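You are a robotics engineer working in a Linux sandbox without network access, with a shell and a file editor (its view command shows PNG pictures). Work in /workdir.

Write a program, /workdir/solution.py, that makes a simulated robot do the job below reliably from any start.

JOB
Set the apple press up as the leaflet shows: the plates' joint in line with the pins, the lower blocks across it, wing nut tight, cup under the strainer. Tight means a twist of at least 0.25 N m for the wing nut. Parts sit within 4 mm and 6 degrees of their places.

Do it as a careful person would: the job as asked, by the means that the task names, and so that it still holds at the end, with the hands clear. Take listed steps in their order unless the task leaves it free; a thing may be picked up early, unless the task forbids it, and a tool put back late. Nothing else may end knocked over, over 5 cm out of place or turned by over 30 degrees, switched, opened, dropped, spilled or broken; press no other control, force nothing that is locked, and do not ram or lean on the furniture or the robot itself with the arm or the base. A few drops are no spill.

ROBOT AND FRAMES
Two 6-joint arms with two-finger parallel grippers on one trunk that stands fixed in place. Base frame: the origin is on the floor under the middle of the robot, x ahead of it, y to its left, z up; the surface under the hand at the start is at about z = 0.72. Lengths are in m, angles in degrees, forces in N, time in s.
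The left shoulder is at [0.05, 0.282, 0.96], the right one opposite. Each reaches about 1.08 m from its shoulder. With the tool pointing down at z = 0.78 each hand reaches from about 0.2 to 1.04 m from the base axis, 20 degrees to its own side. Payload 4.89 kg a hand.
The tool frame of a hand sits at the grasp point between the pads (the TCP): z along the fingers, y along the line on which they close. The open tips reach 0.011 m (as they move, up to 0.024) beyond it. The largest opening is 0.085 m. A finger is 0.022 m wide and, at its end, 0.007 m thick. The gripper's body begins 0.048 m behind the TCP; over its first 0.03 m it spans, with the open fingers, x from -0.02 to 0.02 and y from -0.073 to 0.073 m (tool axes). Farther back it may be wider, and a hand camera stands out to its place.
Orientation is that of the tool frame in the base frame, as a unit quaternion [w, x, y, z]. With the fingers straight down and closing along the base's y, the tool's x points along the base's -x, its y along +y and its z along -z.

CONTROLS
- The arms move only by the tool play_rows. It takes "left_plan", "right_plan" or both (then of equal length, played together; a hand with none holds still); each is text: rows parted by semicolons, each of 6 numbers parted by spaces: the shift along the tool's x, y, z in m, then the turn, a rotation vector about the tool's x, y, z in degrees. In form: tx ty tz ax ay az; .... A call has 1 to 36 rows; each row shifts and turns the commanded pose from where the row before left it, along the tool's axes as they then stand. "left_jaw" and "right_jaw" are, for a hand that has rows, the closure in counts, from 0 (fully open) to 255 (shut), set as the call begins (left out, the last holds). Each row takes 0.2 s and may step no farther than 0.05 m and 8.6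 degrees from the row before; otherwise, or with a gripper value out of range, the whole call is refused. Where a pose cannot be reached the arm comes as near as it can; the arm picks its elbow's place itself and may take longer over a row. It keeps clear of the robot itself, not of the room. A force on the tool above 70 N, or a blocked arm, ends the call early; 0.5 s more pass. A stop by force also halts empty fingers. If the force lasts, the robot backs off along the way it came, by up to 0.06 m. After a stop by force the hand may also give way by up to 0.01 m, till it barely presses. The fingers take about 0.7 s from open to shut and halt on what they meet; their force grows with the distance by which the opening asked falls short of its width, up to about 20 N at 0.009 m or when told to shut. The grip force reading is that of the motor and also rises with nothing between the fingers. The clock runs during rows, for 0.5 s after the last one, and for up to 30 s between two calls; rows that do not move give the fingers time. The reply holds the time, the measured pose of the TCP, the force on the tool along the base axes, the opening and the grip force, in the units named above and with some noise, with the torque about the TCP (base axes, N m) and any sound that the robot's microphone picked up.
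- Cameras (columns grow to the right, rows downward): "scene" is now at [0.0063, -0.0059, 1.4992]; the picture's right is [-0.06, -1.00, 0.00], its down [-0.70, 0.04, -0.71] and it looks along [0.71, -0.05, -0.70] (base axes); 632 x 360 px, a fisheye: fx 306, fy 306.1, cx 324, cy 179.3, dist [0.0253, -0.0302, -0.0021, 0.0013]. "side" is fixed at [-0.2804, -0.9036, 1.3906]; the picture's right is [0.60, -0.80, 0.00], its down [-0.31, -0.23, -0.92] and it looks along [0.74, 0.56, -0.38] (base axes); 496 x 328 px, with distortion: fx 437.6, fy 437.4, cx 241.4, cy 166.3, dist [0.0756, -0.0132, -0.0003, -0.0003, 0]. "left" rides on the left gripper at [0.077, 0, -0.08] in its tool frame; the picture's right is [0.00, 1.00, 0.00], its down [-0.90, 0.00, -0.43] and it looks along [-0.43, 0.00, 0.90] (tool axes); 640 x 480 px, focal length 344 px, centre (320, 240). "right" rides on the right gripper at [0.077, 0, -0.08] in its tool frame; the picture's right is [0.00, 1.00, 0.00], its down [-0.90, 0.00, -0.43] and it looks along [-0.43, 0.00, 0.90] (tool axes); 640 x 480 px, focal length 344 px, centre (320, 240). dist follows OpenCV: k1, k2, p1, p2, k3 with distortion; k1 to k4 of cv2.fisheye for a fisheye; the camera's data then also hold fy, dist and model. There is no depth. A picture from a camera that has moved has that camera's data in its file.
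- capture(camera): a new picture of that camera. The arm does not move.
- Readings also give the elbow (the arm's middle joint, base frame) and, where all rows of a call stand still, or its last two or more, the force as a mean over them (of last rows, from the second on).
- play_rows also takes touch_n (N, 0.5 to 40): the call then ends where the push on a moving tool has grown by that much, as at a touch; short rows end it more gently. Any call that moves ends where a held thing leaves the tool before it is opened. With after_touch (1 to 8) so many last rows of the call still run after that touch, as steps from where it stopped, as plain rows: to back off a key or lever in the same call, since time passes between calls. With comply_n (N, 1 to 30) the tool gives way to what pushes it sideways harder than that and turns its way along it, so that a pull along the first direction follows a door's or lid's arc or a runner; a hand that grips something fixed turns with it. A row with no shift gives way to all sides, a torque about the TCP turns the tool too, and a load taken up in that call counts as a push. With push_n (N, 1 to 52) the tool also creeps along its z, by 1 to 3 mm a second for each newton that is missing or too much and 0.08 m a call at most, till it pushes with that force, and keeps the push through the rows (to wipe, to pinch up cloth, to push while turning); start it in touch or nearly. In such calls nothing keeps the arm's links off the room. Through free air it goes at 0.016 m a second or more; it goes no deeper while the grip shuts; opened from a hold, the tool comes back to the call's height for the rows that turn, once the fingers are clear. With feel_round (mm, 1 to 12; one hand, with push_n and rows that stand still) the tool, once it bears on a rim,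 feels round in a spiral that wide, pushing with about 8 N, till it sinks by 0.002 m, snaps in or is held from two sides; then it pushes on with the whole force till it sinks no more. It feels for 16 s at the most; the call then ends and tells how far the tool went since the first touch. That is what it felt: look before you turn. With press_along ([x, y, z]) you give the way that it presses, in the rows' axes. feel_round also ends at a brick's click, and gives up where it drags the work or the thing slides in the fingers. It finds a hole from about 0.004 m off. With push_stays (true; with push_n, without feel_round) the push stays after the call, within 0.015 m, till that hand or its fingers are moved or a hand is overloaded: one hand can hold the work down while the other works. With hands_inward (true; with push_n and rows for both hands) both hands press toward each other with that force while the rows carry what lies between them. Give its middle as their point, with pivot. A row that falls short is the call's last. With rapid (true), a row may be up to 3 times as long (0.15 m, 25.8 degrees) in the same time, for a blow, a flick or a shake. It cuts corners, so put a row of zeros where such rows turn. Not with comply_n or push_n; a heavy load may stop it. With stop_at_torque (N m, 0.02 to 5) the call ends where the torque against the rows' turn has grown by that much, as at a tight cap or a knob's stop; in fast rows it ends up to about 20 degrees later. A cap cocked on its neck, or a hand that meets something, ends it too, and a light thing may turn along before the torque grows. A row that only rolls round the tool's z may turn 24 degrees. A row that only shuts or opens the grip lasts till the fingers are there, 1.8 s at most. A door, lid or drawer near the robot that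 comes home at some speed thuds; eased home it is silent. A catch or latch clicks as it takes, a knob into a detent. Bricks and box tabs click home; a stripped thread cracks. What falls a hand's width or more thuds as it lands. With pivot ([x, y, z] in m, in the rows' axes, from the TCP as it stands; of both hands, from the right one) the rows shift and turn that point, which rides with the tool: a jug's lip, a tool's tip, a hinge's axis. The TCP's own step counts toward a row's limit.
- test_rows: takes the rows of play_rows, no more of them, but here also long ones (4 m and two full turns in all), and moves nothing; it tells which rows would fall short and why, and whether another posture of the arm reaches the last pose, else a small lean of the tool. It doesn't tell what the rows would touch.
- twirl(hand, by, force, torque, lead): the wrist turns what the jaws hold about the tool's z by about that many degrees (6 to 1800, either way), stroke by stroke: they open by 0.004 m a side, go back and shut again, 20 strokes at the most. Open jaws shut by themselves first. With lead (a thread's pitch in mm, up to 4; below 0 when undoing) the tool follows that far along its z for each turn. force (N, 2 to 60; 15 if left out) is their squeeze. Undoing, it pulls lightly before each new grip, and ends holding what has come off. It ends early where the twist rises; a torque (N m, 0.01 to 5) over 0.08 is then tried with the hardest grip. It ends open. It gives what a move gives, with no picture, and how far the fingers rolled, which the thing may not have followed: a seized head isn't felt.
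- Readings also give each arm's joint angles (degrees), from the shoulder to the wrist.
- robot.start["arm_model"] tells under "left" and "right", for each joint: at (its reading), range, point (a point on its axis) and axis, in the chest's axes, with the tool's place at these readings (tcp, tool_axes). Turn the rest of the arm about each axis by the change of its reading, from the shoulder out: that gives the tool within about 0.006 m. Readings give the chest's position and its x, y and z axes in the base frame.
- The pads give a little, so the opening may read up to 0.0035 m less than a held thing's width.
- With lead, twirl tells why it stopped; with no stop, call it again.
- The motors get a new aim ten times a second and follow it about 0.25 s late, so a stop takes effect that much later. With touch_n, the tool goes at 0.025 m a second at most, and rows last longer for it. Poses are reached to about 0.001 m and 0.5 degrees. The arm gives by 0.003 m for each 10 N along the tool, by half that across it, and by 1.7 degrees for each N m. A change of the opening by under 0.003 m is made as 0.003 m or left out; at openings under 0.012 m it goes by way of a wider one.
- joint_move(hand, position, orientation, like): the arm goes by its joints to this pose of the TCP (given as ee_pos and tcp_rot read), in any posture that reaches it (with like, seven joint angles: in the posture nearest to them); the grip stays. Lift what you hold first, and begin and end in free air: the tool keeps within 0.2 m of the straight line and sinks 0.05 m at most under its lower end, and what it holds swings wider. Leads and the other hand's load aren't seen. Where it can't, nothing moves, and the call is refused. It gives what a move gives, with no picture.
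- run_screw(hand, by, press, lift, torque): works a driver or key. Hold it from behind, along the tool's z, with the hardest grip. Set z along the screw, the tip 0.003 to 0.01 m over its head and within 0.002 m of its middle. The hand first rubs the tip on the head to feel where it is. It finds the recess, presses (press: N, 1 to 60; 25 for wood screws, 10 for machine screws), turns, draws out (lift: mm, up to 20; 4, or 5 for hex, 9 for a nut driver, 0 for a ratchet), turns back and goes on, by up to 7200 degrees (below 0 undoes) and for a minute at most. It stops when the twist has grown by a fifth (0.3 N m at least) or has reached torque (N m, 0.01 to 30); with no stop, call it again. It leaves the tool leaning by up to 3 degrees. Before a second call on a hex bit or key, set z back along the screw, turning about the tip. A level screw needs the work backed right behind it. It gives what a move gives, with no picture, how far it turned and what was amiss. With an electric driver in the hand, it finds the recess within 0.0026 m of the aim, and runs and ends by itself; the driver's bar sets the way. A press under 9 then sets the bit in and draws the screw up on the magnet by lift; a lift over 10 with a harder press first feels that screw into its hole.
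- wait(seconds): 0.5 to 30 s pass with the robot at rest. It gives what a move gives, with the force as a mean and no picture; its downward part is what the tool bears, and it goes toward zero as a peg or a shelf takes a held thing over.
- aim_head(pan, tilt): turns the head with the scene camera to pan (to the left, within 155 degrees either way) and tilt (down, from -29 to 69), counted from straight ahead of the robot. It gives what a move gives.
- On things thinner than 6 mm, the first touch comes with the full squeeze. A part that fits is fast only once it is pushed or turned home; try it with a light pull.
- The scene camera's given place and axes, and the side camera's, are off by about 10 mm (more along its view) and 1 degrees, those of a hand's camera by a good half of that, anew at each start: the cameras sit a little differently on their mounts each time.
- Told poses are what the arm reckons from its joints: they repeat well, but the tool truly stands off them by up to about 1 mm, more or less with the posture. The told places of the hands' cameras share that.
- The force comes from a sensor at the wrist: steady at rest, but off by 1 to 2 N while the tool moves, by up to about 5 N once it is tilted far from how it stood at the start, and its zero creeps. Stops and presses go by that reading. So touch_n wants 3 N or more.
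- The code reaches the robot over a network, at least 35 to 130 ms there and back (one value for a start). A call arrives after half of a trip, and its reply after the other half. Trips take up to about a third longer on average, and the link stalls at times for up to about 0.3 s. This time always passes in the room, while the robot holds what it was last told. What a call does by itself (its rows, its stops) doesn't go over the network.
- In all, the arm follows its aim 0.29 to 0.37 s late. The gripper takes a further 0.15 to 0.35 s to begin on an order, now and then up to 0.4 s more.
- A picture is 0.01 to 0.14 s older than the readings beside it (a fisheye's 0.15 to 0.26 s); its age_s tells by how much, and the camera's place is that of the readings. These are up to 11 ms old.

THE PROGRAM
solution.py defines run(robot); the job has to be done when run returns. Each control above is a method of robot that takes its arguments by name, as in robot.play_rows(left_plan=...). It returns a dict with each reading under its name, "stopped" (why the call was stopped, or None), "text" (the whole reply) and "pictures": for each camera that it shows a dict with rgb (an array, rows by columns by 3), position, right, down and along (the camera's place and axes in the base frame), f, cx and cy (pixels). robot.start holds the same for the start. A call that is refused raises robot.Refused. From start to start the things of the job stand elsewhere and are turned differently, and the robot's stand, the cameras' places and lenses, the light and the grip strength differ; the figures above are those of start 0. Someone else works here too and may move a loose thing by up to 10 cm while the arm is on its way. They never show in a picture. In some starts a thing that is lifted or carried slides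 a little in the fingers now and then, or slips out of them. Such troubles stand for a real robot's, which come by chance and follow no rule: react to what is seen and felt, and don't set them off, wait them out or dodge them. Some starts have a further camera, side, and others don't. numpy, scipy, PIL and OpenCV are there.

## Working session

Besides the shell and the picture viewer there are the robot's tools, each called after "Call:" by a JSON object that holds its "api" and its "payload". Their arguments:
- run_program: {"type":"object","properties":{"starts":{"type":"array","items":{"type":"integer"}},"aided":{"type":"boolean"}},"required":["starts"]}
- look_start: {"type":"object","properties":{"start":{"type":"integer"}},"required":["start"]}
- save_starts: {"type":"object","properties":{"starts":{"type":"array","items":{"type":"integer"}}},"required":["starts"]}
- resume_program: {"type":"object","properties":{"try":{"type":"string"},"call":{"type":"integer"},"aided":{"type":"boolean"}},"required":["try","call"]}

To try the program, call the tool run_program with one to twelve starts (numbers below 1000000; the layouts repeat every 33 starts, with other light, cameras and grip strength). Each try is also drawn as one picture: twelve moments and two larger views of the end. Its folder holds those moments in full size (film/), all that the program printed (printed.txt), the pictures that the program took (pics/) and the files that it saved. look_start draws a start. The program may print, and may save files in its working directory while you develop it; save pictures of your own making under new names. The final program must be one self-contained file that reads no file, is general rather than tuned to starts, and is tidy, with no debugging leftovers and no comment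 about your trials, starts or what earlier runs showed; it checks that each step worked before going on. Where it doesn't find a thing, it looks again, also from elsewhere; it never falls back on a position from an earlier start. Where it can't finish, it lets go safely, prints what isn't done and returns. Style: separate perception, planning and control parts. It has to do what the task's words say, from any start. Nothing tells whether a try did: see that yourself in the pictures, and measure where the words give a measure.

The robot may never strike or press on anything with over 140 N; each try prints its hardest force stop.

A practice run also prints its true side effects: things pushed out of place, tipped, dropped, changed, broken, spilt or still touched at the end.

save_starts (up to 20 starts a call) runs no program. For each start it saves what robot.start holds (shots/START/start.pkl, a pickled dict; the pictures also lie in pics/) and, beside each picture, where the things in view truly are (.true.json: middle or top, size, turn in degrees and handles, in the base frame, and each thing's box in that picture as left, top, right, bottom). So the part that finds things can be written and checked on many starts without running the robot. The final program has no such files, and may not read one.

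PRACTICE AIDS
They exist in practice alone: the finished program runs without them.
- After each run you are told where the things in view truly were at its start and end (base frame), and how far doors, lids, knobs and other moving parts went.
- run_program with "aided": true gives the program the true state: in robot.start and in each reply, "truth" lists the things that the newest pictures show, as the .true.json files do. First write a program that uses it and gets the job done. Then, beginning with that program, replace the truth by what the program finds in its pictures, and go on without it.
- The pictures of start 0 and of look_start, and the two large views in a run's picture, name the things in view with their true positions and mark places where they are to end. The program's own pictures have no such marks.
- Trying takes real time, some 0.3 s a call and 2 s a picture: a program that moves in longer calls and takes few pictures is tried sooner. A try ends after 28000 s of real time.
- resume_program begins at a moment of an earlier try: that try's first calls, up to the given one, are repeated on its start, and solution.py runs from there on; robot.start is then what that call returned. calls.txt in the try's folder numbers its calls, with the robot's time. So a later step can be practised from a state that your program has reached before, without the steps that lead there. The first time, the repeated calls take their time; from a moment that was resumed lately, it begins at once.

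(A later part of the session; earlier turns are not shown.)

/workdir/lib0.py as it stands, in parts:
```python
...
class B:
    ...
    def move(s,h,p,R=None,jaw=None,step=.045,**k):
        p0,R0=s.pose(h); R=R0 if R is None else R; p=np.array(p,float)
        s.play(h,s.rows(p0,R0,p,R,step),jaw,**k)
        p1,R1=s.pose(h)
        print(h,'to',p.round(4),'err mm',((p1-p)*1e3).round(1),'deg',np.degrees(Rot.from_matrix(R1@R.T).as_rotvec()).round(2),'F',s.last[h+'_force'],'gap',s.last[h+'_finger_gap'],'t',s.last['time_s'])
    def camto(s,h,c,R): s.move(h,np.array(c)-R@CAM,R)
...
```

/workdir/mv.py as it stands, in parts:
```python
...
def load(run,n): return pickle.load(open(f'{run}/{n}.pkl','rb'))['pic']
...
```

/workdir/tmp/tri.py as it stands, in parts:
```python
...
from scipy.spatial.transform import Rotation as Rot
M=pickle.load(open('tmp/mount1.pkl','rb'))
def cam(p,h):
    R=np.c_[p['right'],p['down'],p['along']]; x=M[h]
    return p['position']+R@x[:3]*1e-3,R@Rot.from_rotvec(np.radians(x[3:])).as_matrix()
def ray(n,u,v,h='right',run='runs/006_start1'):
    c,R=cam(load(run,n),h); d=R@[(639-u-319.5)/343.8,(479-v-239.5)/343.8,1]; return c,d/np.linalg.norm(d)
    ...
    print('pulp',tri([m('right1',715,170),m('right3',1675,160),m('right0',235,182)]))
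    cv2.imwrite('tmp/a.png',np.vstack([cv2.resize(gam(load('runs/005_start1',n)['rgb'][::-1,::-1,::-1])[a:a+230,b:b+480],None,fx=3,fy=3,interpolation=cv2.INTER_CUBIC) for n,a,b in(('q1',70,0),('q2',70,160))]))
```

View /workdir/tmp/a.png

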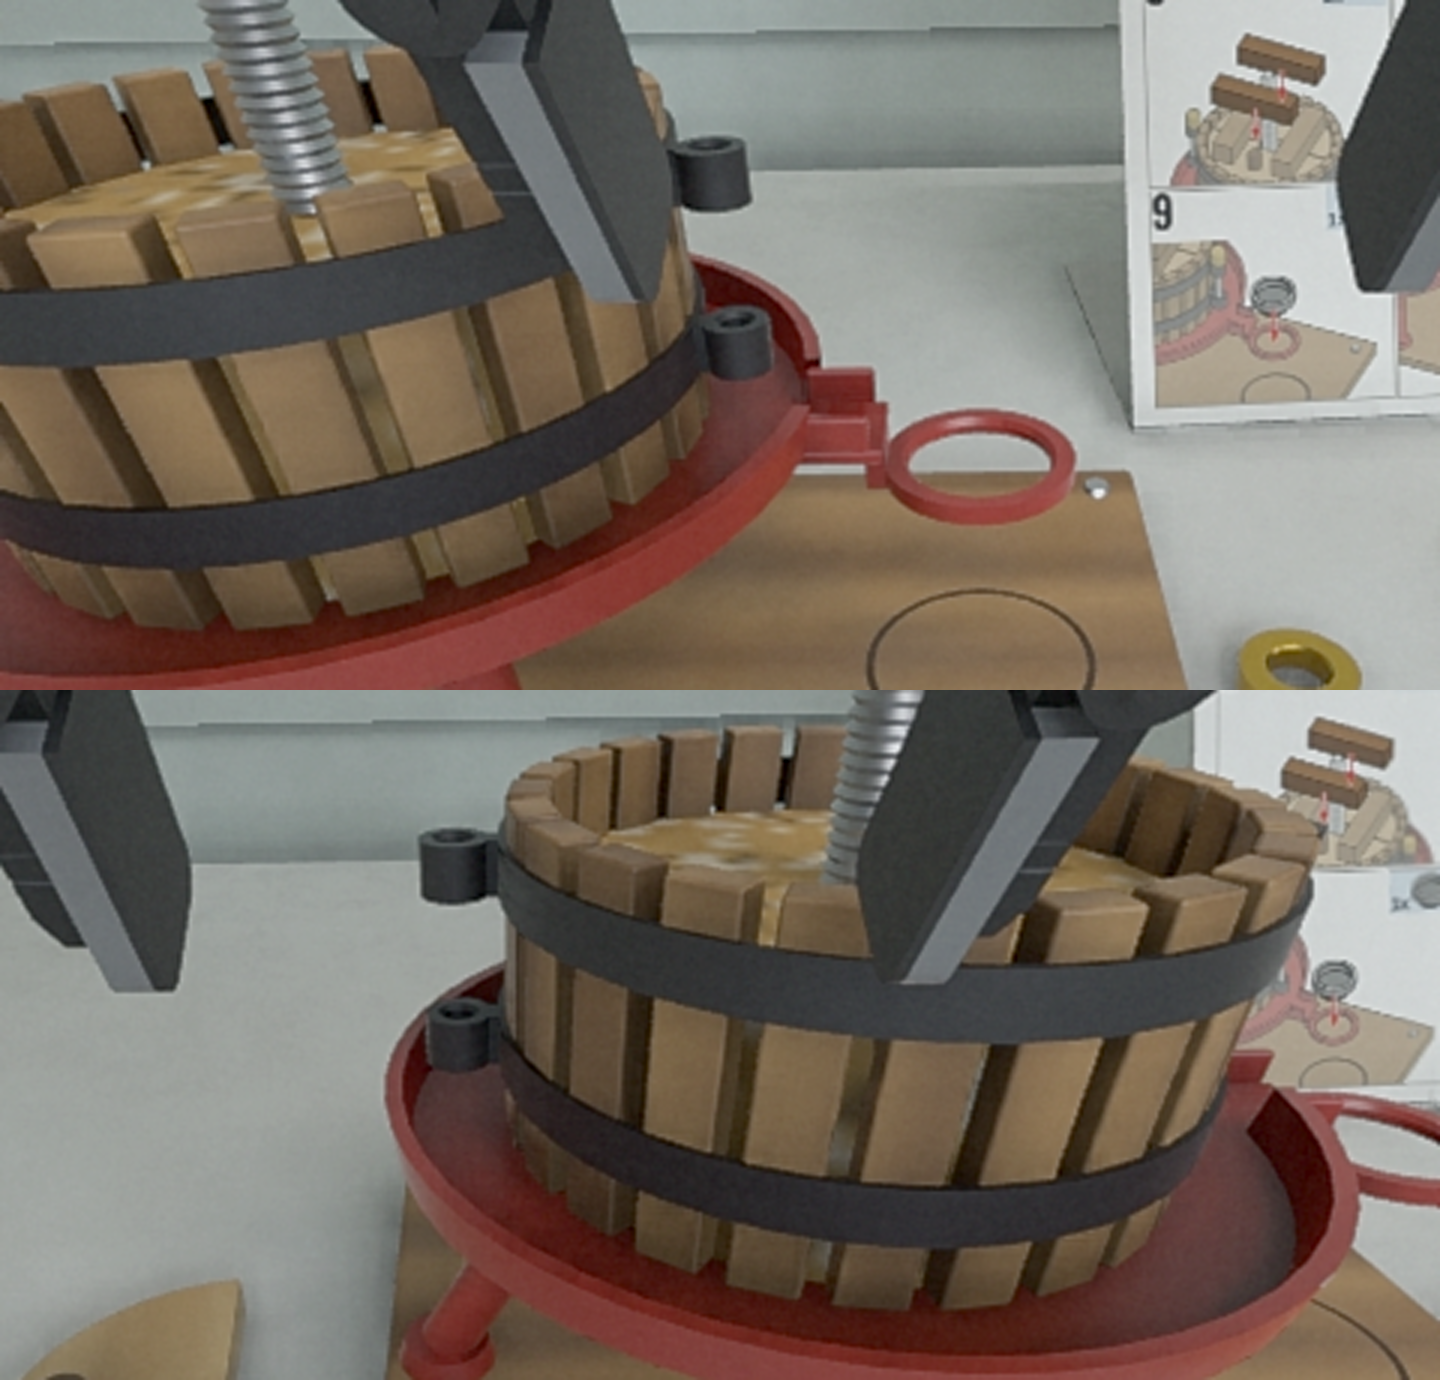

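```bash
cd /workdir; cat > src/a_geometry.py <<'E'
"""Sets up the apple press with two arms.

Sections: geometry, models of the things, perception, planning, control, the job.
Lengths are in metres, angles in degrees, poses are 4x4 matrices in the base frame.
"""
import itertools
from dataclasses import dataclass, field

import cv2
import numpy as np
from scipy.spatial.transform import Rotation

# =============================================================================
# Geometry
# =============================================================================


def turn(vector):
    """The rotation matrix of a rotation vector in degrees."""
    return cv2.Rodrigues(np.radians(np.asarray(vector, float)))[0]


def turn_of(matrix):
    """The rotation vector, in degrees, of a rotation matrix or a pose."""
    return Rotation.from_matrix(matrix[:3, :3]).as_rotvec(degrees=True)


def pose(place=(0, 0, 0), rotation=(0, 0, 0)):
    """A pose from a place and a rotation matrix or rotation vector."""
    result = np.eye(4)
    result[:3, :3] = rotation if np.ndim(rotation) == 2 else turn(rotation)
    result[:3, 3] = place
    return result


def upright(x=0.0, y=0.0, z=0.0, yaw=0.0):
    return pose((x, y, z), (0, 0, yaw))


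def inverse(a):
    return pose(-a[:3, :3].T @ a[:3, 3], a[:3, :3].T)


def carry(a, points):
    """Points of frame a, told in the frame in which a is given."""
    return np.asarray(points, float) @ a[:3, :3].T + a[:3, 3]


def shifted(a, x=0.0, y=0.0, z=0.0):
    """Pose a, moved along the base axes."""
    return pose(a[:3, 3] + (x, y, z), a[:3, :3])


def at_height(a, z):
    return shifted(a, z=z - a[2, 3])


def yaw_of(a):
    return float(np.degrees(np.arctan2(a[1, 0], a[0, 0])))


def lean_of(a):
    """The angle between the z axis of a pose and the vertical."""
    return float(np.degrees(np.arccos(np.clip(a[2, 2], -1, 1))))


def wrapped(angle, period=360.0):
    return (angle + period / 2) % period - period / 2


def heading(angle):
    return np.array([np.cos(np.radians(angle)), np.sin(np.radians(angle))])


def bearing(vector):
    return float(np.degrees(np.arctan2(vector[1], vector[0])))


def length(vector):
    return float(np.linalg.norm(vector))


def unit(vectors):
    return vectors / np.maximum(np.linalg.norm(vectors, axis=-1, keepdims=True), 1e-12)


def apart(a, b):
    """The level distance between two poses."""
    return length(a[:2, 3] - b[:2, 3])


def blend(a, b, share):
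    return pose(a[:3, 3] + share * (b[:3, 3] - a[:3, 3]),
                a[:3, :3] @ turn(share * turn_of(inverse(a) @ b)))


def line_edge(a, b, spacing):
    """Sample points and tangents of a straight edge."""
    a, b = np.asarray(a, float), np.asarray(b, float)
    count = max(1, round(length(b - a) / spacing))
    shares = (np.arange(count)[:, None] + 0.5) / count
    return a + shares * (b - a), np.tile(unit(b - a), (count, 1))


def circle_edge(at, radius, z, spacing):
    count = max(16, round(2 * np.pi * radius / spacing))
    angle = np.arange(count) * 2 * np.pi / count
    cos, sin, zero = np.cos(angle), np.sin(angle), np.zeros(count)
    return np.c_[at[0] + radius * cos, at[1] + radius * sin, zero + z], np.c_[-sin, cos, zero]


def slab_span(start, step, low, high):
    """Where rays are between two values of one coordinate."""
    step = np.where(np.abs(step) < 1e-9, 1e-9, step)
    a, b = (low - start) / step, (high - start) / step
    return np.minimum(a, b), np.maximum(a, b)


def circle_span(start, rays, radius):
    """Where rays are inside an endless upright cylinder."""
    a = np.maximum(rays[:, 0] ** 2 + rays[:, 1] ** 2, 1e-12)
    b = rays[:, :2] @ start
    square = b * b - a * (start @ start - radius ** 2)
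    root = np.sqrt(np.maximum(square, 0))
    return np.where(square > 0, (-b - root) / a, np.inf), np.where(square > 0, (root - b) / a, -np.inf)


def polygon_span(start, rays, corners):
    """Where rays are inside an endless upright prism on a convex, anticlockwise polygon."""
    sides = np.roll(corners, -1, 0) - corners
    normals = np.c_[sides[:, 1], -sides[:, 0]]
    rate = rays[:, :2] @ normals.T
    rate = np.where(np.abs(rate) < 1e-14, 1e-14, rate)
    reach = ((corners - start) * normals).sum(1) / rate
    return np.where(rate < 0, reach, -np.inf).max(1), np.where(rate > 0, reach, np.inf).min(1)


def first_hit(outer, slab, hollow=None):
    enter, leave = np.maximum(outer[0], slab[0]), np.minimum(outer[1], slab[1])
    if hollow is not None:
        enter = np.where((enter >= hollow[0]) & (enter <= hollow[1]), hollow[1], enter)
    return np.where((enter < leave) & (enter > 0), enter, np.inf)


def extruded_distance(level, z, low, high):
    rise = np.maximum(low - z, z - high)
    return np.hypot(np.maximum(level, 0), np.maximum(rise, 0)) + np.minimum(np.maximum(level, rise), 0)


class Round:
    """An upright cylinder, with a bore if hole is given. A spacing of 0 hides its edges from fits."""

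    def __init__(self, paint, radius, low, high, hole=0.0, at=(0, 0), spacing=0.003):
        self.paint, self.radius, self.low, self.high, self.hole = paint, radius, low, high, hole
        self.at, self.spacing = np.array(at, float), spacing
        self.rims = [circle_edge(at, r, z, spacing) for r in (radius, hole) for z in (high, low)
                     if r and spacing and (z == high or high - low > 0.001)]

    def edges(self, eye):
        toward = eye[:2] - self.at
        if not self.spacing or self.high - self.low < 0.004 or length(toward) <= self.radius:
            return self.rims
        spread = np.degrees(np.arccos(self.radius / length(toward)))
        flanks = [self.at + self.radius * heading(bearing(toward) + s * spread) for s in (1, -1)]
        return self.rims + [line_edge((*p, self.low), (*p, self.high), self.spacing) for p in flanks]

    def hit(self, eye, rays):
        start = eye[:2] - self.at
        return first_hit(circle_span(start, rays, self.radius - 5e-5),
                         slab_span(eye[2], rays[:, 2], self.low, self.high),
                         circle_span(start, rays, self.hole) if self.hole else None)

    def distance(self, points):
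        level = np.linalg.norm(points[:, :2] - self.at, axis=1) - self.radius
        return extruded_distance(level, points[:, 2], self.low, self.high)


class Prism:
    """An upright prism on an anticlockwise polygon; notch is a convex cut out of its hull."""

    def __init__(self, paint, corners, low, high, notch=None, spacing=0.003):
        self.paint, self.low, self.high = paint, low, high
        self.corners = np.array(corners, float)
        self.hull = self.corners[cv2.convexHull(self.corners.astype(np.float32), returnPoints=False)[:, 0]]
        self.notch = None if notch is None else np.array(notch, float)
        self.rims = []
        if spacing:
            before, after = np.roll(self.corners, 1, 0), np.roll(self.corners, -1, 0)
            for a, b, c in zip(before, self.corners, after):
                self.rims += [line_edge((*b, z), (*c, z), spacing) for z in (high, low)]
                if unit(b - a) @ unit(c - b) < 0.7:
                    self.rims.append(line_edge((*b, low), (*b, high), spacing))

    def edges(self, eye):
        return self.rims

    def hit(self, eye, rays):
        return first_hit(polygon_span(eye[:2], rays, self.hull),
                         slab_span(eye[2], rays[:, 2], self.low, self.high),
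                         None if self.notch is None else polygon_span(eye[:2], rays, self.notch))

    def distance(self, points):
        sides = np.roll(self.hull, -1, 0) - self.hull
        normals = unit(np.c_[sides[:, 1], -sides[:, 0]])
        level = (points[:, :2] @ normals.T - (self.hull * normals).sum(1)).max(1)
        return extruded_distance(level, points[:, 2], self.low, self.high)


def rectangle(x0, x1, y0, y1):
    return [(x0, y0), (x1, y0), (x1, y1), (x0, y1)]


def box(paint, x, y, z, spacing=0.003):
    return Prism(paint, rectangle(*x, *y), *z, spacing=spacing)


E
cat > src/b_models.py <<'E'
# =============================================================================
# Models of the things, each in its own frame with z = 0 at its foot
# =============================================================================

PAINTS = {  # colours as shares of the table's; None where they cannot be foretold
    "table": (1.0, 1.0, 1.0), "red": (0.68, 0.16, 0.15), "iron": (0.17, 0.17, 0.19),
    "oak": (0.74, 0.50, 0.30), "beech": (0.92, 0.72, 0.42), "walnut": (0.36, 0.24, 0.17),
    "brass": (0.70, 0.52, 0.06), "green": (0.35, 0.62, 0.44), "pulp": (0.78, 0.56, 0.24),
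    "ink": (0.30, 0.22, 0.15), "pad": (0.25, 0.25, 0.27), "steel": None, "unknown": None,
}

LUG_OFFSET, RING_OFFSET = 0.086, 0.143
PRESS = [  # on the screw's axis, x toward the ring
    box("oak", (-0.110, 0.200), (-0.105, 0.105), (0, 0.012), 0.006),
    Round("ink", 0.034, 0.012, 0.0122, 0.0328, (RING_OFFSET, 0), 0.005),
    Round("red", 0.104, 0.082, 0.096, 0.099, spacing=0.006),
    Round("red", 0.100, 0.082, 0.086, spacing=0),
    box("red", (0.100, 0.120), (-0.013, 0.013), (0.072, 0.094), 0),
    Round("red", 0.023, 0.072, 0.078, 0.018, (RING_OFFSET, 0)),
    Round("oak", 0.075, 0.086, 0.162, 0.067, spacing=0),
    Round("iron", 0.077, 0.145, 0.156, 0.075, spacing=0.006),
    Round("iron", 0.077, 0.102, 0.113, 0.075, spacing=0.006),
    Round("pulp", 0.067, 0.086, 0.142, spacing=0),
    Round("steel", 0.007, 0.142, 0.245, spacing=0.004),
    *[Round("iron", 0.007, z, z + 0.011, 0.004, (s * LUG_OFFSET, 0), 0.002) for s in (1, -1) for z in (0.102, 0.145)],
]


def tip_reach(gap):
    """How far the finger tips stand out beyond the TCP at an opening."""
    return float(np.sqrt(0.05715 ** 2 - (gap / 2 - 0.0051) ** 2) - 0.0322)


PAD = [Prism("pad", [(-0.011, -0.0375), (0.011, -0.0375), (0.011, -0.008), (0.007, 0), (-0.007, 0), (-0.011, -0.008)],
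             0, 0.007, spacing=0.002)]
FINGER_BACK = [box("unknown", (-0.011, 0.011), (-0.040, -0.003), (0.0075, 0.018), 0),
               box("unknown", (-0.022, 0.022), (-0.100, -0.034), (0.008, 0.060), 0),
               box("unknown", (-0.022, 0.022), (-0.100, -0.040), (-0.004, 0.009), 0)]


def finger_poses(tool, gap):
    """The frames of both fingers: at the tip, y along the finger, z outward from the pad's face."""
    return [tool @ pose((0, s * gap / 2, tip_reach(gap)), np.array([[-s, 0, 0], [0, 0, s], [0, 1, 0]], float))
            for s in (1, -1)]


E
cat > src/c_edges.py <<'E'
# =============================================================================
# Perception: fitting models to the edges in a picture
# =============================================================================

CAMERA_IN_TOOL = pose((0.077, 0, -0.08), np.array([[0, -0.90229, -0.43113], [1, 0, 0], [0, -0.43113, 0.90229]]))
PAINT_NAMES = list(PAINTS)
PAINT_COLOURS = np.array([PAINTS[name] or (np.nan,) * 3 for name in PAINT_NAMES])
UNKNOWN = PAINT_NAMES.index("unknown")


def mount_pose(values):
    """A camera's offset from its told place, from millimetres and degrees."""
    return pose(np.asarray(values[:3]) / 1000, values[3:6])


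class View:
    """A picture of a hand's camera, with the pose and opening of the hand."""

    def __init__(self, hand, picture, gap, mount=np.eye(4), white=None):
        self.hand, self.gap, self.mount = hand, gap, mount
        axes = Rotation.from_matrix(np.c_[picture["right"], picture["down"], picture["along"]]).as_matrix()
        self.told = pose(picture["position"], axes)
        self.tool = self.told @ inverse(CAMERA_IN_TOOL)
        self.focal, self.middle = picture["f"], np.array([picture["cx"], picture["cy"]]) - 0.5
        self.rgb = picture["rgb"]
        self.white = table_colour(self.rgb) if white is None else white
        self.size = np.array(self.rgb.shape[1::-1])

    @property
    def camera(self):
        return self.told @ self.mount

    @property
    def image(self):
        return cv2.GaussianBlur(self.rgb.astype(np.float32), (0, 0), 0.6) / self.white.astype(np.float32)

    def pixels(self, points):
        """Pixels of points that are given in the camera's frame."""
        return self.focal * points[..., :2] / np.maximum(points[..., 2:], 1e-3) + self.middle

    def rays(self, pixels, camera):
        flat = (pixels - self.middle) / self.focal
        return unit(np.c_[flat, np.ones(len(flat))]) @ camera[:3, :3].T

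    def fingers(self):
        return [(shape, at) for at in finger_poses(self.tool, self.gap) for shape in (PAD, FINGER_BACK)]


def table_colour(rgb):
    """The commonest light colour of a picture."""
    pixels = rgb[:300:4, ::4].reshape(-1, 3).astype(float)
    lightness = pixels.min(1)
    return np.median(pixels[lightness >= np.percentile(lightness, 65)], axis=0)


def cast(eye, rays, bodies):
    """Distance and paint of what rays meet first among bodies, each a shape and a pose."""
    depth, paint = np.full(len(rays), np.inf), np.zeros(len(rays), int)
    for shape, at in bodies:
        local_eye, local_rays = carry(inverse(at), eye), rays @ at[:3, :3]
        for solid in shape:
            reach = solid.hit(local_eye, local_rays)
            nearer = reach < depth
            depth[nearer], paint[nearer] = reach[nearer], PAINT_NAMES.index(solid.paint)
    return depth, paint


def sample(image, pixels):
    pixels = pixels.astype(np.float32)
    return cv2.remap(image, pixels[..., 0], pixels[..., 1], cv2.INTER_LINEAR, borderMode=cv2.BORDER_REPLICATE)


class Trace:
    """The visible edge points of one body in one view, and the steps in colour found across them."""

    def __init__(self, view, image, camera, body, bodies, span):
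        shape, at = body
        eye = camera[:3, 3]
        edges = [(*edge, k, j) for k, solid in enumerate(shape)
                 for j, edge in enumerate(solid.edges(carry(inverse(at), eye)))]
        points, tangents = (np.vstack([edge[i] for edge in edges]) for i in (0, 1))
        source = np.vstack([np.tile(edge[2:], (len(edge[0]), 1)) for edge in edges])
        seen = carry(inverse(camera) @ at, points)
        pixels = view.pixels(seen)
        along = view.pixels(carry(inverse(camera) @ at, points + 0.001 * tangents)) - pixels
        rays = carry(at, points) - eye
        reach = np.linalg.norm(rays, axis=1)
        keep = (seen[:, 2] > 0.03) & (pixels > 4).all(1) & (pixels < view.size - 5).all(1)
        keep &= np.linalg.norm(along, axis=1) * reach > 0.0002 * view.focal
        keep[keep] = cast(eye, unit(rays[keep]), bodies)[0] > reach[keep] - 0.0008
        along = unit(along[keep])
        normals = np.c_[-along[:, 1], along[:, 0]]
        ahead, behind = (cast(eye, view.rays(pixels[keep] + s * normals, camera), bodies)[1] for s in (0.8, -0.8))
        clear = (ahead != UNKNOWN) & (behind != UNKNOWN)
        keep[keep] = clear
        self.view, self.points, self.source, self.pixels = view, points[keep], source[keep], pixels[keep]
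        self.normals = normals[clear]
        self.contrast = (PAINT_COLOURS[ahead] - PAINT_COLOURS[behind])[clear]
        self.outline = (ahead != behind)[clear]
        self.offsets = np.arange(-span - 1, span + 1.01, 0.5)
        self.steps = self.strengths = np.zeros((len(self.points), 1))
        if len(self.points):
            self.search(image, along[clear])

    def search(self, image, along):
        """Notes place and strength of every step in colour of the expected kind across each point."""
        grid = self.pixels[:, None] + self.offsets[None, :, None] * self.normals[:, None]
        profile = sum(sample(image, grid + s * along[:, None]) for s in (-1.2, 0, 1.2)) / 3
        slope = profile[:, 2:] - profile[:, :-2]
        known = np.nan_to_num(np.linalg.norm(self.contrast, axis=1)) > 0.2
        signed = np.einsum("nsc,nc->ns", slope, unit(np.nan_to_num(self.contrast)))
        response = np.where(known[:, None], signed, np.linalg.norm(slope, axis=2))
        left, mid, right = response[:, :-2], response[:, 1:-1], response[:, 2:]
        peak = (mid > left) & (mid >= right) & (mid > 0.015)
        self.steps = self.offsets[2:-2] + 0.25 * (left - right) / np.minimum(left - 2 * mid + right, -1e-9) * peak
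        strength = np.where(peak, mid, 0)
        self.strengths = strength ** 2 / (strength ** 2 + 0.07 ** 2) * np.where(self.outline, 1, 0.5)[:, None]

    def moved(self, body_in_camera):
        """How far each point has moved across its edge, in pixels."""
        return ((self.view.pixels(carry(body_in_camera, self.points)) - self.pixels) * self.normals).sum(1)

    def matches(self, moved, width):
        """The likeliest step for each point, and its weight."""
        likely = self.strengths * np.exp(-0.5 * ((self.steps - moved[:, None]) / width) ** 2)
        best = likely.argmax(1)[:, None]
        return np.take_along_axis(self.steps, best, 1)[:, 0], np.take_along_axis(likely, best, 1)[:, 0]


@dataclass
class Fit:
    values: np.ndarray
    support: float  # how much of the visible outline lies on edges of the picture, 0 to 1
    points: int  # how many outline points were visible
    traces: list


def fit_edges(views, stage, start, spread, spans, context=()):
    """Finds the values for which stage(values, view), a camera pose and bodies, agrees best with the views.

    spread tells how far each value may lie from start; spans are the search widths in pixels, round by round.
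    """
    start, spread = np.array(start, float), np.array(spread, float)
    values, images = start.copy(), [view.image for view in views]

    def motions(trial):
        staged = [stage(trial, view) for view in views]
        placed = [inverse(camera) @ at for camera, bodies in staged for _, at in bodies]
        return [trace.moved(at) for trace, at in zip(traces, placed)]

    def matched(moved, width):
        pairs = [trace.matches(part, width) for trace, part in zip(traces, moved)]
        return (np.concatenate(column) for column in zip(*pairs))

    for span in spans:
        traces = []
        for view, image in zip(views, images):
            camera, bodies = stage(values, view)
            others = [body for body in view.fingers() if not any(body[0] is shape for shape, _ in bodies)]
            traces += [Trace(view, image, camera, body, [*bodies, *context, *others], span) for body in bodies]
        cuts = np.cumsum([len(trace.points) for trace in traces])[:-1]
        slopes = np.array([np.concatenate(motions(values + 0.01 * step)) / 0.01 for step in np.diag(spread)]).T
        change = np.zeros(len(values))
        for width in np.geomspace(span / 2, max(span / 5, 0.7), 8):
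            targets, weights = matched(np.split(slopes @ change, cuts), width)
            weighted = slopes.T * weights / max(1.5, width ** 2)
            change = np.linalg.solve(weighted @ slopes + np.eye(len(values)),
                                     weighted @ targets - (values - start) / spread)
        values = values + change * spread
    _, weights = matched(motions(values), 1.2)
    outline = np.concatenate([trace.outline for trace in traces])
    return Fit(values, float(weights[outline].sum() / max(outline.sum(), 1)), int(outline.sum()), traces)


E
cat > dev.py <<'E'
import glob,pickle,sys,json,time
exec(''.join(open(f).read() for f in sorted(glob.glob('/workdir/src/*.py'))))
def loadv(run,n,hand,mount=np.eye(4),white=None):
    d=pickle.load(open(f'/workdir/runs/{run}/{n}.pkl','rb'))
    return View(hand,d['pic'],d['r'][hand+'_finger_gap'],mount,white)
def overlay(view,traces,sc=2,crop=None,g=.7):
    im=(255*(view.rgb/255.)**g).astype(np.uint8)[:,:,::-1]
    im=cv2.resize(im,None,fx=sc,fy=sc,interpolation=cv2.INTER_CUBIC)
    P=[]
    for t in traces:
        if t.view is not view or not len(t.points): continue
        _,w=t.matches(np.zeros(len(t.points)),1.2)
        for p,ww,o in zip(t.pixels,w,t.outline):
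            q=((p+.5)*sc-.5).round().astype(int); P.append(q)
            cv2.circle(im,tuple(map(int,q)),1,(0,255,0) if ww>.4 else ((255,0,255) if o else (255,255,0)),-1)
    if crop is not None and P:
        c=(np.min(P,0)+np.max(P,0))//2 if len(crop)==2 else np.array(crop[2:])*sc
        x=int(np.clip(c[0]-crop[0]//2,0,im.shape[1]-crop[0])); y=int(np.clip(c[1]-crop[1]//2,0,im.shape[0]-crop[1]))
        im=im[y:y+crop[1],x:x+crop[0]]
    return im[::-1,::-1]
def grid(ims,cols,out,sc=1):
    ims=list(ims)
    while len(ims)%cols: ims.append(ims[0]*0)
    g=np.vstack([np.hstack(ims[i:i+cols]) for i in range(0,len(ims),cols)])
    if sc!=1:g=cv2.resize(g,None,fx=sc,fy=sc,interpolation=cv2.INTER_CUBIC if sc>1 else cv2.INTER_AREA)
    cv2.imwrite(out,g)
def edge_report(views,stage,x,context=(),span=5,bi=None):
    """per-edge offsets (mm) that would suit the pictures: (level, z)"""
    rows={}
    for v in views:
        cam,bodies=stage(x,v); im=v.image
        others=[b for b in v.fingers() if not any(b[0] is s for s,_ in bodies)]
        for k,b in enumerate(bodies):
            if bi is not None and k not in bi: continue
            t=Trace(v,im,cam,b,[*bodies,*context,*others],span)
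            if not len(t.points): continue
            M=inverse(cam)@b[1]
            for (si,ej) in set(map(tuple,t.source)):
                m=(t.source==(si,ej)).all(1); sol=b[0][si]; P=t.points
                if isinstance(sol,Round):
                    d1=np.c_[unit(P[:,:2]-sol.at),np.zeros(len(P))]; d2=np.tile([0,0,1.],(len(P),1)); 
                    lab=f'r={length(P[m][0,:2]-sol.at)*1e3:.1f} z={P[m][0,2]*1e3:.1f}' if ej<len(sol.rims) else 'flank'
                    key=(si,lab)
                else:
                    e=sol.rims[ej]; tg=e[1][0]
                    d1=np.tile([tg[1],-tg[0],0] if abs(tg[2])<.5 else [1,0,0.],(len(P),1)); d2=np.tile([0,0,1.] if abs(tg[2])<.5 else [0,1.,0],(len(P),1))
                    key=(si,f'{(e[0].mean(0)*1e3).round(1)}'+(' vert' if abs(tg[2])>.5 else ''))
                J=np.array([((v.pixels(carry(M,P+1e-3*d))-t.pixels)*t.normals).sum(1) for d in (d1,d2)]).T
                rows.setdefault(key,[]).append((J[m],t.steps[m],t.strengths[m]))
    for key in sorted(rows):
        J,S,W=(np.vstack(c) for c in zip(*rows[key])); d=np.zeros(2)
        if len(J)<12: continue
        for w in np.geomspace(span/2,.7,12):
            L=W*np.exp(-.5*((S-(J@d)[:,None])/w)**2); b=L.argmax(1); i=np.arange(len(J)); wt=L[i,b]
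            H=(J.T*wt)@J+np.eye(2)*.5; d=np.linalg.solve(H,(J.T*wt)@S[i,b])
        print(key,'n',len(J),'d',d.round(2),'sd',np.sqrt(np.diag(np.linalg.inv(H))).round(2),'sup',wt.mean().round(2))
E
cat > tmp/f1.py <<'E'
exec(open('/workdir/dev.py').read())
M=pickle.load(open('tmp/mount1.pkl','rb'))
h='right'
V=[loadv('006_start1',f'{h}{i}',h) for i in (0,1,2,3,4,5,7,10,11,12)]+[loadv('005_start1',n,h) for n in 'p1 p2 p3 q0 q1 q2'.split()]
def stage(x,v): return v.told@mount_pose(x[:6]),[(PRESS,upright(x[6]/1e3,x[7]/1e3,.72+x[8]/1e3,x[9]))]
t=time.time()
f=fit_edges(V,stage,[*M[h],686,44.5,0,-90],[.3,.3,.3,.02,.02,.02,5,5,.1,3],[8,4,3])
print(f.values.round(2),f.support,f.points,time.time()-t)
edge_report(V,stage,f.values,span=7)
grid([overlay(V[i],f.traces,2,(900,700)) for i in (1,6,14,15)],2,'tmp/a.png')
E
python3 tmp/f1.py
```

```text
Traceback (most recent call last):
  File "/workdir/tmp/f1.py", line 4, in <module>
    V=[loadv('006_start1',f'{h}{i}',h) for i in (0,1,2,3,4,5,7,10,11,12)]+[loadv('005_start1',n,h) for n in 'p1 p2 p3 q0 q1 q2'.split()]
       ~~~~~^^^^^^^^^^^^^^^^^^^^^^^^^^
  File "<string>", line 5, in loadv
KeyError: 'right_finger_gap'
```

View /workdir/tmp/a.png

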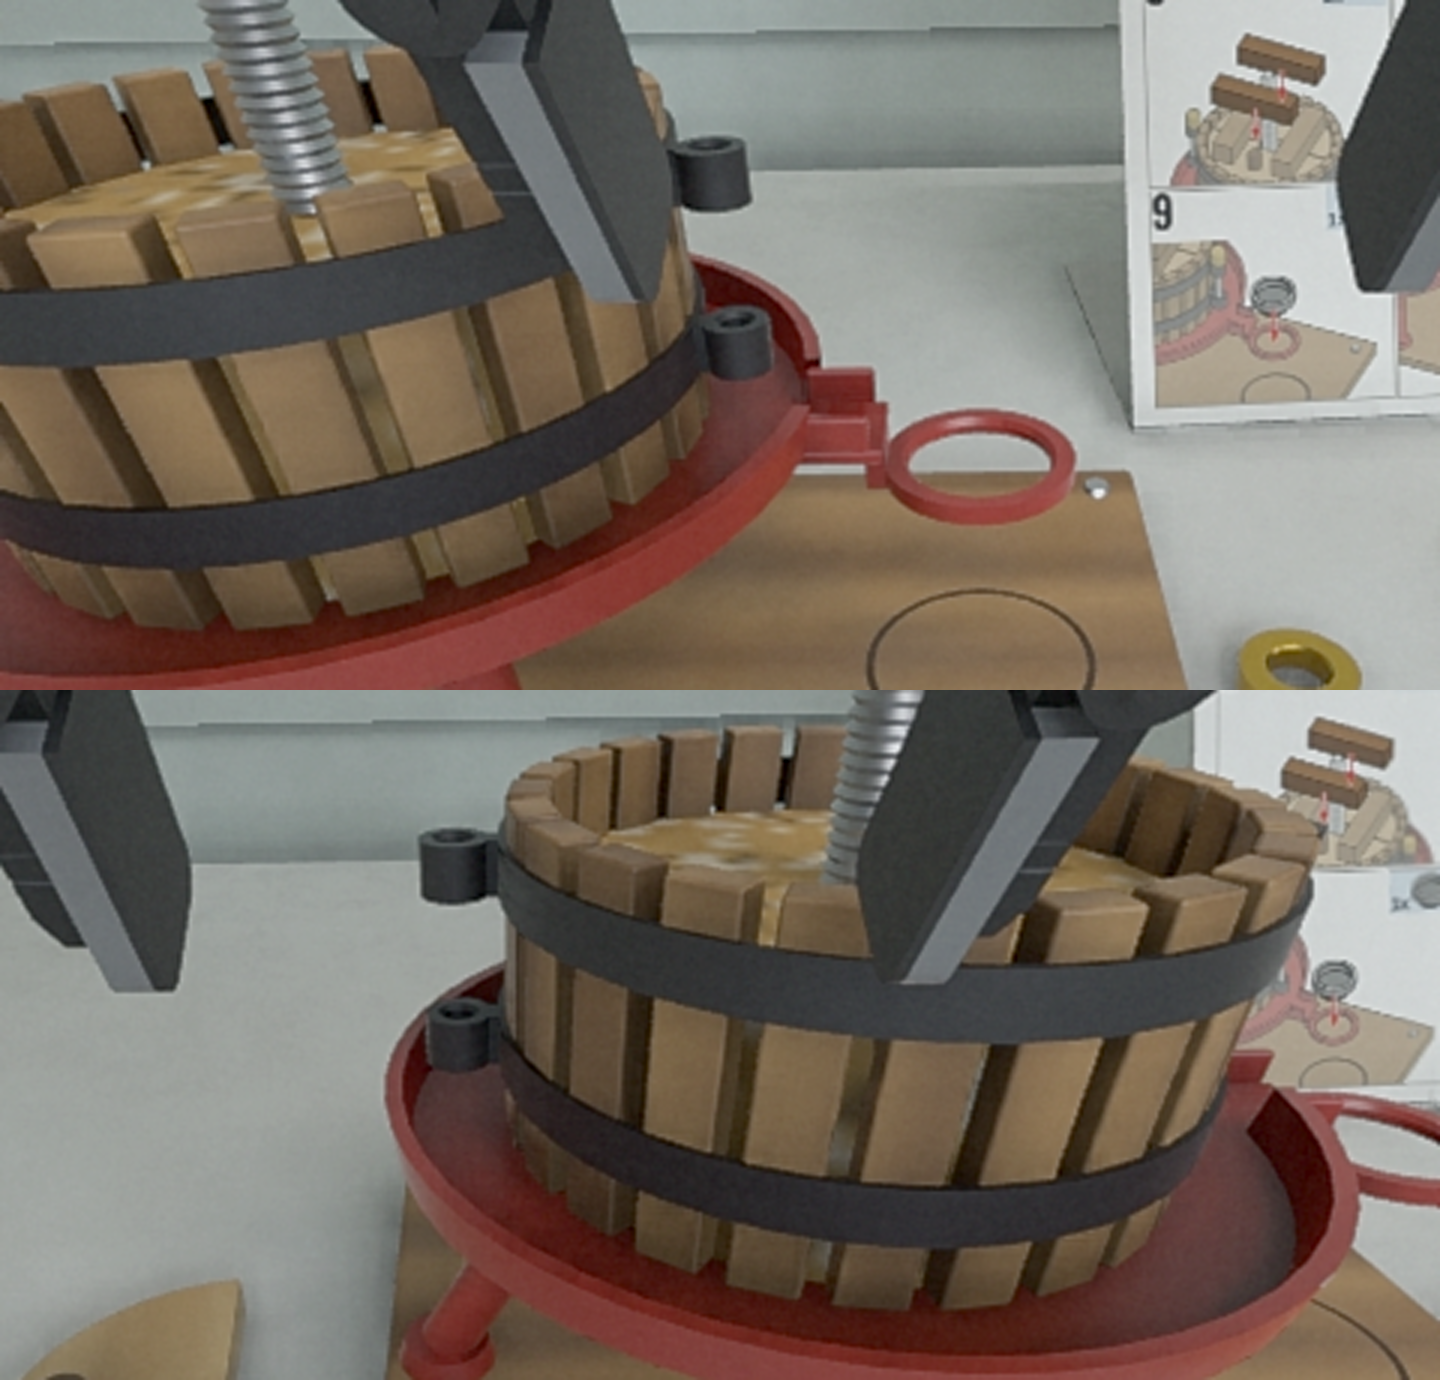

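```bash
cd /workdir; python3 -c "
import pickle;print(pickle.load(open('runs/006_start1/right0.pkl','rb'))['r'])"; sed -i "s/d\['r'\]\[hand+'_finger_gap'\]/d.get('gap',gap)/; s/white=None):\$/white=None,gap=.0852):/" dev.py; rm tmp/a.png; python3 tmp/f1.py
```

```text
{'stopped': None, 'text': 'taken', 'taken': ''}
[ 5.2500e+00 -5.1000e+00 -1.5450e+01 -5.7000e-01  4.7000e-01  4.9000e-01
  6.8721e+02  4.5620e+01  2.5000e-01 -8.9940e+01] 0.4972050093174145 9507 0.8850142955780029
(np.int64(0), '[  45. -105.    0.]') n 422 d [0.58 1.44] sd [0.12 0.24] sup 0.73
(np.int64(0), '[  45. -105.   12.]') n 604 d [ 0.51 -2.44] sd [0.07 0.16] sup 0.41
(np.int64(0), '[ 200. -105.    6.] vert') n 12 d [-0.72  0.02] sd [0.56 0.55] sup 0.85
(np.int64(0), '[ 45. 105.  12.]') n 305 d [-0.4  -2.37] sd [0.13 0.26] sup 0.67
(np.int64(0), '[-110.    0.    0.]') n 35 d [-0.58  0.04] sd [0.22 1.41] sup 0.74
(np.int64(0), '[-110.    0.   12.]') n 166 d [-0.27 -2.87] sd [0.13 0.34] sup 0.79
(np.int64(0), '[-110. -105.    6.] vert') n 14 d [0.88 0.69] sd [0.46 0.51] sup 0.75
(np.int64(0), '[200.  -0.  12.]') n 487 d [ 0.45 -2.97] sd [0.08 0.22] sup 0.84
(np.int64(1), 'r=32.8 z=12.2') n 470 d [-2.3 -1.3] sd [0.06 0.12] sup 0.68
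(np.int64(1), 'r=34.0 z=12.2') n 504 d [-1.01 -1.2 ] sd [0.06 0.11] sup 0.72
(np.int64(2), 'flank') n 42 d [-0.36 -0.  ] sd [0.2  1.41] sup 0.45
(np.int64(2), 'r=104.0 z=82.0') n 412 d [-2.16  6.09] sd [0.17 0.68] sup 0.15
(np.int64(2), 'r=104.0 z=96.0') n 1152 d [0.02 4.98] sd [0.04 0.1 ] sup 0.52
(np.int64(2), 'r=99.0 z=96.0') n 995 d [0.94 5.14] sd [0.05 0.11] sup 0.35
(np.int64(5), 'flank') n 32 d [0.39 0.  ] sd [0.21 1.41] sup 0.55
(np.int64(5), 'r=18.0 z=72.0') n 299 d [0.13 3.81] sd [0.12 0.18] sup 0.55
(np.int64(5), 'r=18.0 z=78.0') n 558 d [-0.1   0.27] sd [0.07 0.13] sup 0.4
(np.int64(5), 'r=23.0 z=72.0') n 251 d [0.59 2.71] sd [0.11 0.19] sup 0.59
(np.int64(5), 'r=23.0 z=78.0') n 651 d [0.81 1.79] sd [0.07 0.12] sup 0.46
(np.int64(7), 'flank') n 49 d [ 0.01 -0.  ] sd [0.16 1.41] sup 0.39
(np.int64(7), 'r=75.0 z=156.0') n 386 d [0.43 0.38] sd [0.07 0.09] sup 0.66
(np.int64(7), 'r=77.0 z=145.0') n 387 d [-0.02 -0.74] sd [0.09 0.11] sup 0.54
(np.int64(7), 'r=77.0 z=156.0') n 674 d [-0.17  1.23] sd [0.07 0.1 ] sup 0.25
(np.int64(8), 'flank') n 45 d [-0.1  0. ] sd [0.25 1.41] sup 0.22
(np.int64(8), 'r=75.0 z=113.0') n 361 d [0.28 4.16] sd [0.09 0.12] sup 0.65
(np.int64(8), 'r=77.0 z=102.0') n 390 d [-0.17  3.02] sd [0.11 0.15] sup 0.52
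(np.int64(8), 'r=77.0 z=113.0') n 439 d [-1.69  3.86] sd [0.14 0.22] sup 0.24
(np.int64(10), 'flank') n 679 d [0.72 0.  ] sd [0.04 1.41] sup 0.58
(np.int64(10), 'r=7.0 z=142.0') n 121 d [0.05 2.86] sd [0.17 0.28] sup 0.54
(np.int64(10), 'r=7.0 z=245.0') n 204 d [ 0.83 -2.87] sd [0.1  0.12] sup 0.36
(np.int64(11), 'flank') n 84 d [0.08 0.  ] sd [0.17 1.41] sup 0.32
(np.int64(11), 'r=4.0 z=102.0') n 36 d [1.04 0.35] sd [0.41 1.17] sup 0.28
(np.int64(11), 'r=4.0 z=113.0') n 170 d [-0.89  2.9 ] sd [0.19 0.26] sup 0.19
(np.int64(11), 'r=7.0 z=102.0') n 137 d [-0.24  2.67] sd [0.19 0.28] sup 0.38
(np.int64(11), 'r=7.0 z=113.0') n 245 d [0.28 3.88] sd [0.15 0.22] sup 0.21
(np.int64(12), 'flank') n 121 d [ 0.52 -0.  ] sd [0.1  1.41] sup 0.49
(np.int64(12), 'r=4.0 z=145.0') n 53 d [ 0.46 -0.26] sd [0.31 1.08] sup 0.27
(np.int64(12), 'r=4.0 z=156.0') n 240 d [0.82 0.8 ] sd [0.14 0.17] sup 0.22
(np.int64(12), 'r=7.0 z=145.0') n 151 d [ 0.29 -0.67] sd [0.17 0.18] sup 0.4
(np.int64(12), 'r=7.0 z=156.0') n 327 d [0.36 0.08] sd [0.1  0.12] sup 0.34
(np.int64(13), 'flank') n 42 d [-0.4 -0. ] sd [0.22 1.41] sup 0.34
(np.int64(13), 'r=4.0 z=113.0') n 81 d [-0.73  2.51] sd [0.31 0.33] sup 0.18
(np.int64(13), 'r=7.0 z=102.0') n 51 d [-0.91  2.2 ] sd [0.5 0.5] sup 0.25
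(np.int64(13), 'r=7.0 z=113.0') n 106 d [0.21 3.63] sd [0.25 0.23] sup 0.25
(np.int64(14), 'flank') n 120 d [0.2 0. ] sd [0.09 1.41] sup 0.74
(np.int64(14), 'r=4.0 z=145.0') n 23 d [-0.12  0.4 ] sd [0.57 1.19] sup 0.67
(np.int64(14), 'r=4.0 z=156.0') n 192 d [0.65 1.11] sd [0.15 0.18] sup 0.26
(np.int64(14), 'r=7.0 z=145.0') n 69 d [ 0.08 -0.69] sd [0.2  0.21] sup 0.67
(np.int64(14), 'r=7.0 z=156.0') n 258 d [ 0.38 -0.02] sd [0.1  0.13] sup 0.53
```

```bash
cd /workdir; python3 - <<'E'
s=open('src/b_models.py').read()
a=s.index('PRESS = [');b=s.index('def tip_reach')
s=s[:a]+'''PRESS = [  # on the screw's axis, x toward the ring
    box("oak", (-0.110, 0.200), (-0.105, 0.105), (0, 0.010), 0.006),
    Round("ink", 0.0328, 0.010, 0.0105, 0.0312, (RING_OFFSET, 0), 0.005),
    Round("red", 0.104, 0.088, 0.101, 0.100, spacing=0.006),
    Round("red", 0.101, 0.086, 0.090, spacing=0),
    box("red", (0.100, 0.120), (-0.013, 0.013), (0.076, 0.098), 0),
    Round("red", 0.024, 0.075, 0.080, 0.018, (RING_OFFSET, 0)),
    Round("oak", 0.0754, 0.090, 0.163, 0.067, spacing=0),
    Round("iron", 0.077, 0.144, 0.156, 0.0754, spacing=0.006),
    Round("iron", 0.077, 0.105, 0.117, 0.0754, spacing=0.006),
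    Round("pulp", 0.067, 0.090, 0.144, spacing=0),
    Round("steel", 0.0078, 0.144, 0.243, spacing=0.004),
    Round("steel", 0.005, 0.243, 0.248, spacing=0),
    *[Round("iron", 0.0073, z, z + 0.012, 0.004, (s * LUG_OFFSET, 0), 0.002) for s in (1, -1) for z in (0.105, 0.144)],
]


'''+s[b:]
open('src/b_models.py','w').write(s)
s=open('dev.py').read()
s=s.replace("print(key,","print(int(key[0]),key[1],").replace("import glob,","import numpy; numpy.set_printoptions(suppress=True,linewidth=200)\nimport glob,")
open('dev.py','w').write(s)
E
sed -i 's/span=7/span=4/; s/\[.3,.3,.3,.02,.02,.02,5,5,.1,3\]/[3,3,3,.2,.2,.2,5,5,.1,3]/' tmp/f1.py; python3 tmp/f1.py | grep -v -e vert -e "^1[24]"
```

```text
[  5.42  -5.49 -15.79  -0.65   0.43   0.52 686.96  45.48   0.49 -90.01] 0.6625251084025691 9296 0.8483254909515381
0 [  45. -105.    0.] n 421 d [0.23 0.83] sd [0.12 0.24] sup 0.74
0 [  45. -105.   10.] n 600 d [ 0.19 -0.99] sd [0.07 0.16] sup 0.42
0 [ 45. 105.  10.] n 286 d [ 0.05 -0.57] sd [0.13 0.27] sup 0.69
0 [-110.    0.    0.] n 35 d [-0.53  0.03] sd [0.22 1.41] sup 0.74
0 [-110.    0.   10.] n 171 d [-0.17 -0.95] sd [0.13 0.32] sup 0.8
0 [200.  -0.  10.] n 481 d [ 0.33 -1.04] sd [0.08 0.23] sup 0.85
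1 r=31.2 z=10.5 n 441 d [-0.72  0.37] sd [0.06 0.11] sup 0.79
1 r=32.8 z=10.5 n 459 d [0.18 0.51] sd [0.06 0.11] sup 0.79
2 flank n 44 d [-0.18  0.  ] sd [0.17 1.41] sup 0.54
2 r=100.0 z=101.0 n 1037 d [ 0.01 -0.01] sd [0.05 0.1 ] sup 0.38
2 r=104.0 z=101.0 n 1156 d [ 0.09 -0.01] sd [0.04 0.08] sup 0.59
2 r=104.0 z=88.0 n 412 d [-1.34  1.75] sd [0.12 0.27] sup 0.23
5 flank n 30 d [-0.52  0.  ] sd [0.21 1.41] sup 0.6
5 r=18.0 z=75.0 n 302 d [-0.15  1.07] sd [0.11 0.18] sup 0.61
5 r=18.0 z=80.0 n 550 d [-0.22 -1.66] sd [0.07 0.13] sup 0.4
5 r=24.0 z=75.0 n 249 d [-0.29 -0.24] sd [0.11 0.18] sup 0.62
5 r=24.0 z=80.0 n 636 d [-0.2  -0.24] sd [0.06 0.11] sup 0.52
7 flank n 49 d [-0.02  0.  ] sd [0.17 1.41] sup 0.38
7 r=75.4 z=156.0 n 384 d [-0.01  0.17] sd [0.07 0.09] sup 0.67
7 r=77.0 z=144.0 n 383 d [-0.1 -0. ] sd [0.09 0.11] sup 0.56
7 r=77.0 z=156.0 n 590 d [-0.36  0.96] sd [0.07 0.11] sup 0.28
8 flank n 47 d [ 0.07 -0.  ] sd [0.24 1.41] sup 0.23
8 r=75.4 z=117.0 n 357 d [-0.    0.03] sd [0.09 0.12] sup 0.69
8 r=77.0 z=105.0 n 387 d [-0.26 -0.24] sd [0.12 0.15] sup 0.52
8 r=77.0 z=117.0 n 427 d [-1.38  0.24] sd [0.13 0.16] sup 0.28
10 flank n 654 d [ 0.03 -0.  ] sd [0.04 1.41] sup 0.62
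10 r=7.8 z=144.0 n 121 d [-0.1   1.34] sd [0.16 0.26] sup 0.6
10 r=7.8 z=243.0 n 175 d [ 0.14 -0.98] sd [0.09 0.14] sup 0.41
13 flank n 118 d [ 0.18 -0.  ] sd [0.11 1.41] sup 0.49
13 r=4.0 z=144.0 n 52 d [0.38 0.26] sd [0.31 1.13] sup 0.26
13 r=4.0 z=156.0 n 240 d [0.81 0.77] sd [0.13 0.17] sup 0.23
13 r=7.3 z=144.0 n 156 d [-0.03  0.24] sd [0.17 0.18] sup 0.41
13 r=7.3 z=156.0 n 339 d [ 0.12 -0.02] sd [0.1  0.12] sup 0.35
15 flank n 108 d [-0.04  0.  ] sd [0.09 1.41] sup 0.78
15 r=4.0 z=144.0 n 19 d [0.38 0.54] sd [0.57 1.22] sup 0.72
15 r=4.0 z=156.0 n 189 d [-0.52 -0.69] sd [0.15 0.2 ] sup 0.27
15 r=7.3 z=144.0 n 64 d [-0.16  0.17] sd [0.22 0.21] sup 0.7
15 r=7.3 z=156.0 n 247 d [ 0.16 -0.06] sd [0.1  0.13] sup 0.58
```

```bash
cd /workdir; cat > tmp/f2.py <<'E'
exec(open('/workdir/dev.py').read())
M=pickle.load(open('tmp/mount1.pkl','rb')); ims=[]; out={}
for h in ('right','left'):
    V=[loadv('006_start1',f'{h}{i}',h) for i in (0,1,2,3,4,5,7,9,10,11,12)]
    def stage(x,v): return v.told@mount_pose(x[:6]),[(PRESS,upright(x[6]/1e3,x[7]/1e3,.72+x[8]/1e3,x[9]))]
    f=fit_edges(V,stage,[*M[h],686,44.5,0,-90],[3,3,3,.3,.3,.3,5,5,1,3],[8,4,3]); print(f.values.round(2),f.support)
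    m=mount_pose(f.values[:6]); out[h]=f.values
    W=[loadv('006_start1',f'{h}j{j}',h,m,gap=g) for j,g in ((0,.0852),(60,.0653),(120,.0451),(160,.032),(200,.0182),(230,.0084))]
    def st2(x,v): return v.camera,[(PAD,a) for a in finger_poses(v.tool,v.gap)]
    g=fit_edges(W,st2,[0],[1],[3])
    if h=='right': edge_report(W,st2,[0],span=8)
    ims+=[overlay(W[i],g.traces,3,(900,480,320,350)) for i in (0,3)]
pickle.dump(out,open('tmp/mount2.pkl','wb'))
grid(ims,2,'tmp/a.png')
E
python3 tmp/f2.py
```

```text
[  5.7   -4.99 -16.23  -0.6    0.4    0.54 686.86  45.41   0.8  -90.04] 0.6885316616666658
0 [ 11.  -22.7   0. ] n 91 d [0.45 1.29] sd [0.15 0.06] sup 0.5
0 [ 9. -4.  0.] n 32 d [1.41 1.18] sd [0.18 0.11] sup 0.59
0 [-0.  0.  0.] n 77 d [1.66 1.08] sd [0.45 0.13] sup 0.36
0 [-11.  -22.7   0. ] n 105 d [1.66 0.64] sd [0.18 0.06] sup 0.46
0 [-7.   0.   3.5] vert n 24 d [-1.02  0.6 ] sd [0.8  1.12] sup 0.61
0 [-9. -4.  0.] n 34 d [-0.03 -0.33] sd [0.36 0.11] sup 0.56
0 [7.  0.  3.5] vert n 24 d [0.91 0.59] sd [0.78 1.08] sup 0.72
[ -6.38  -1.44  -0.48  -0.41  -0.66  -0.33 686.42  45.37  -0.44 -90.07] 0.6624684039862136
```

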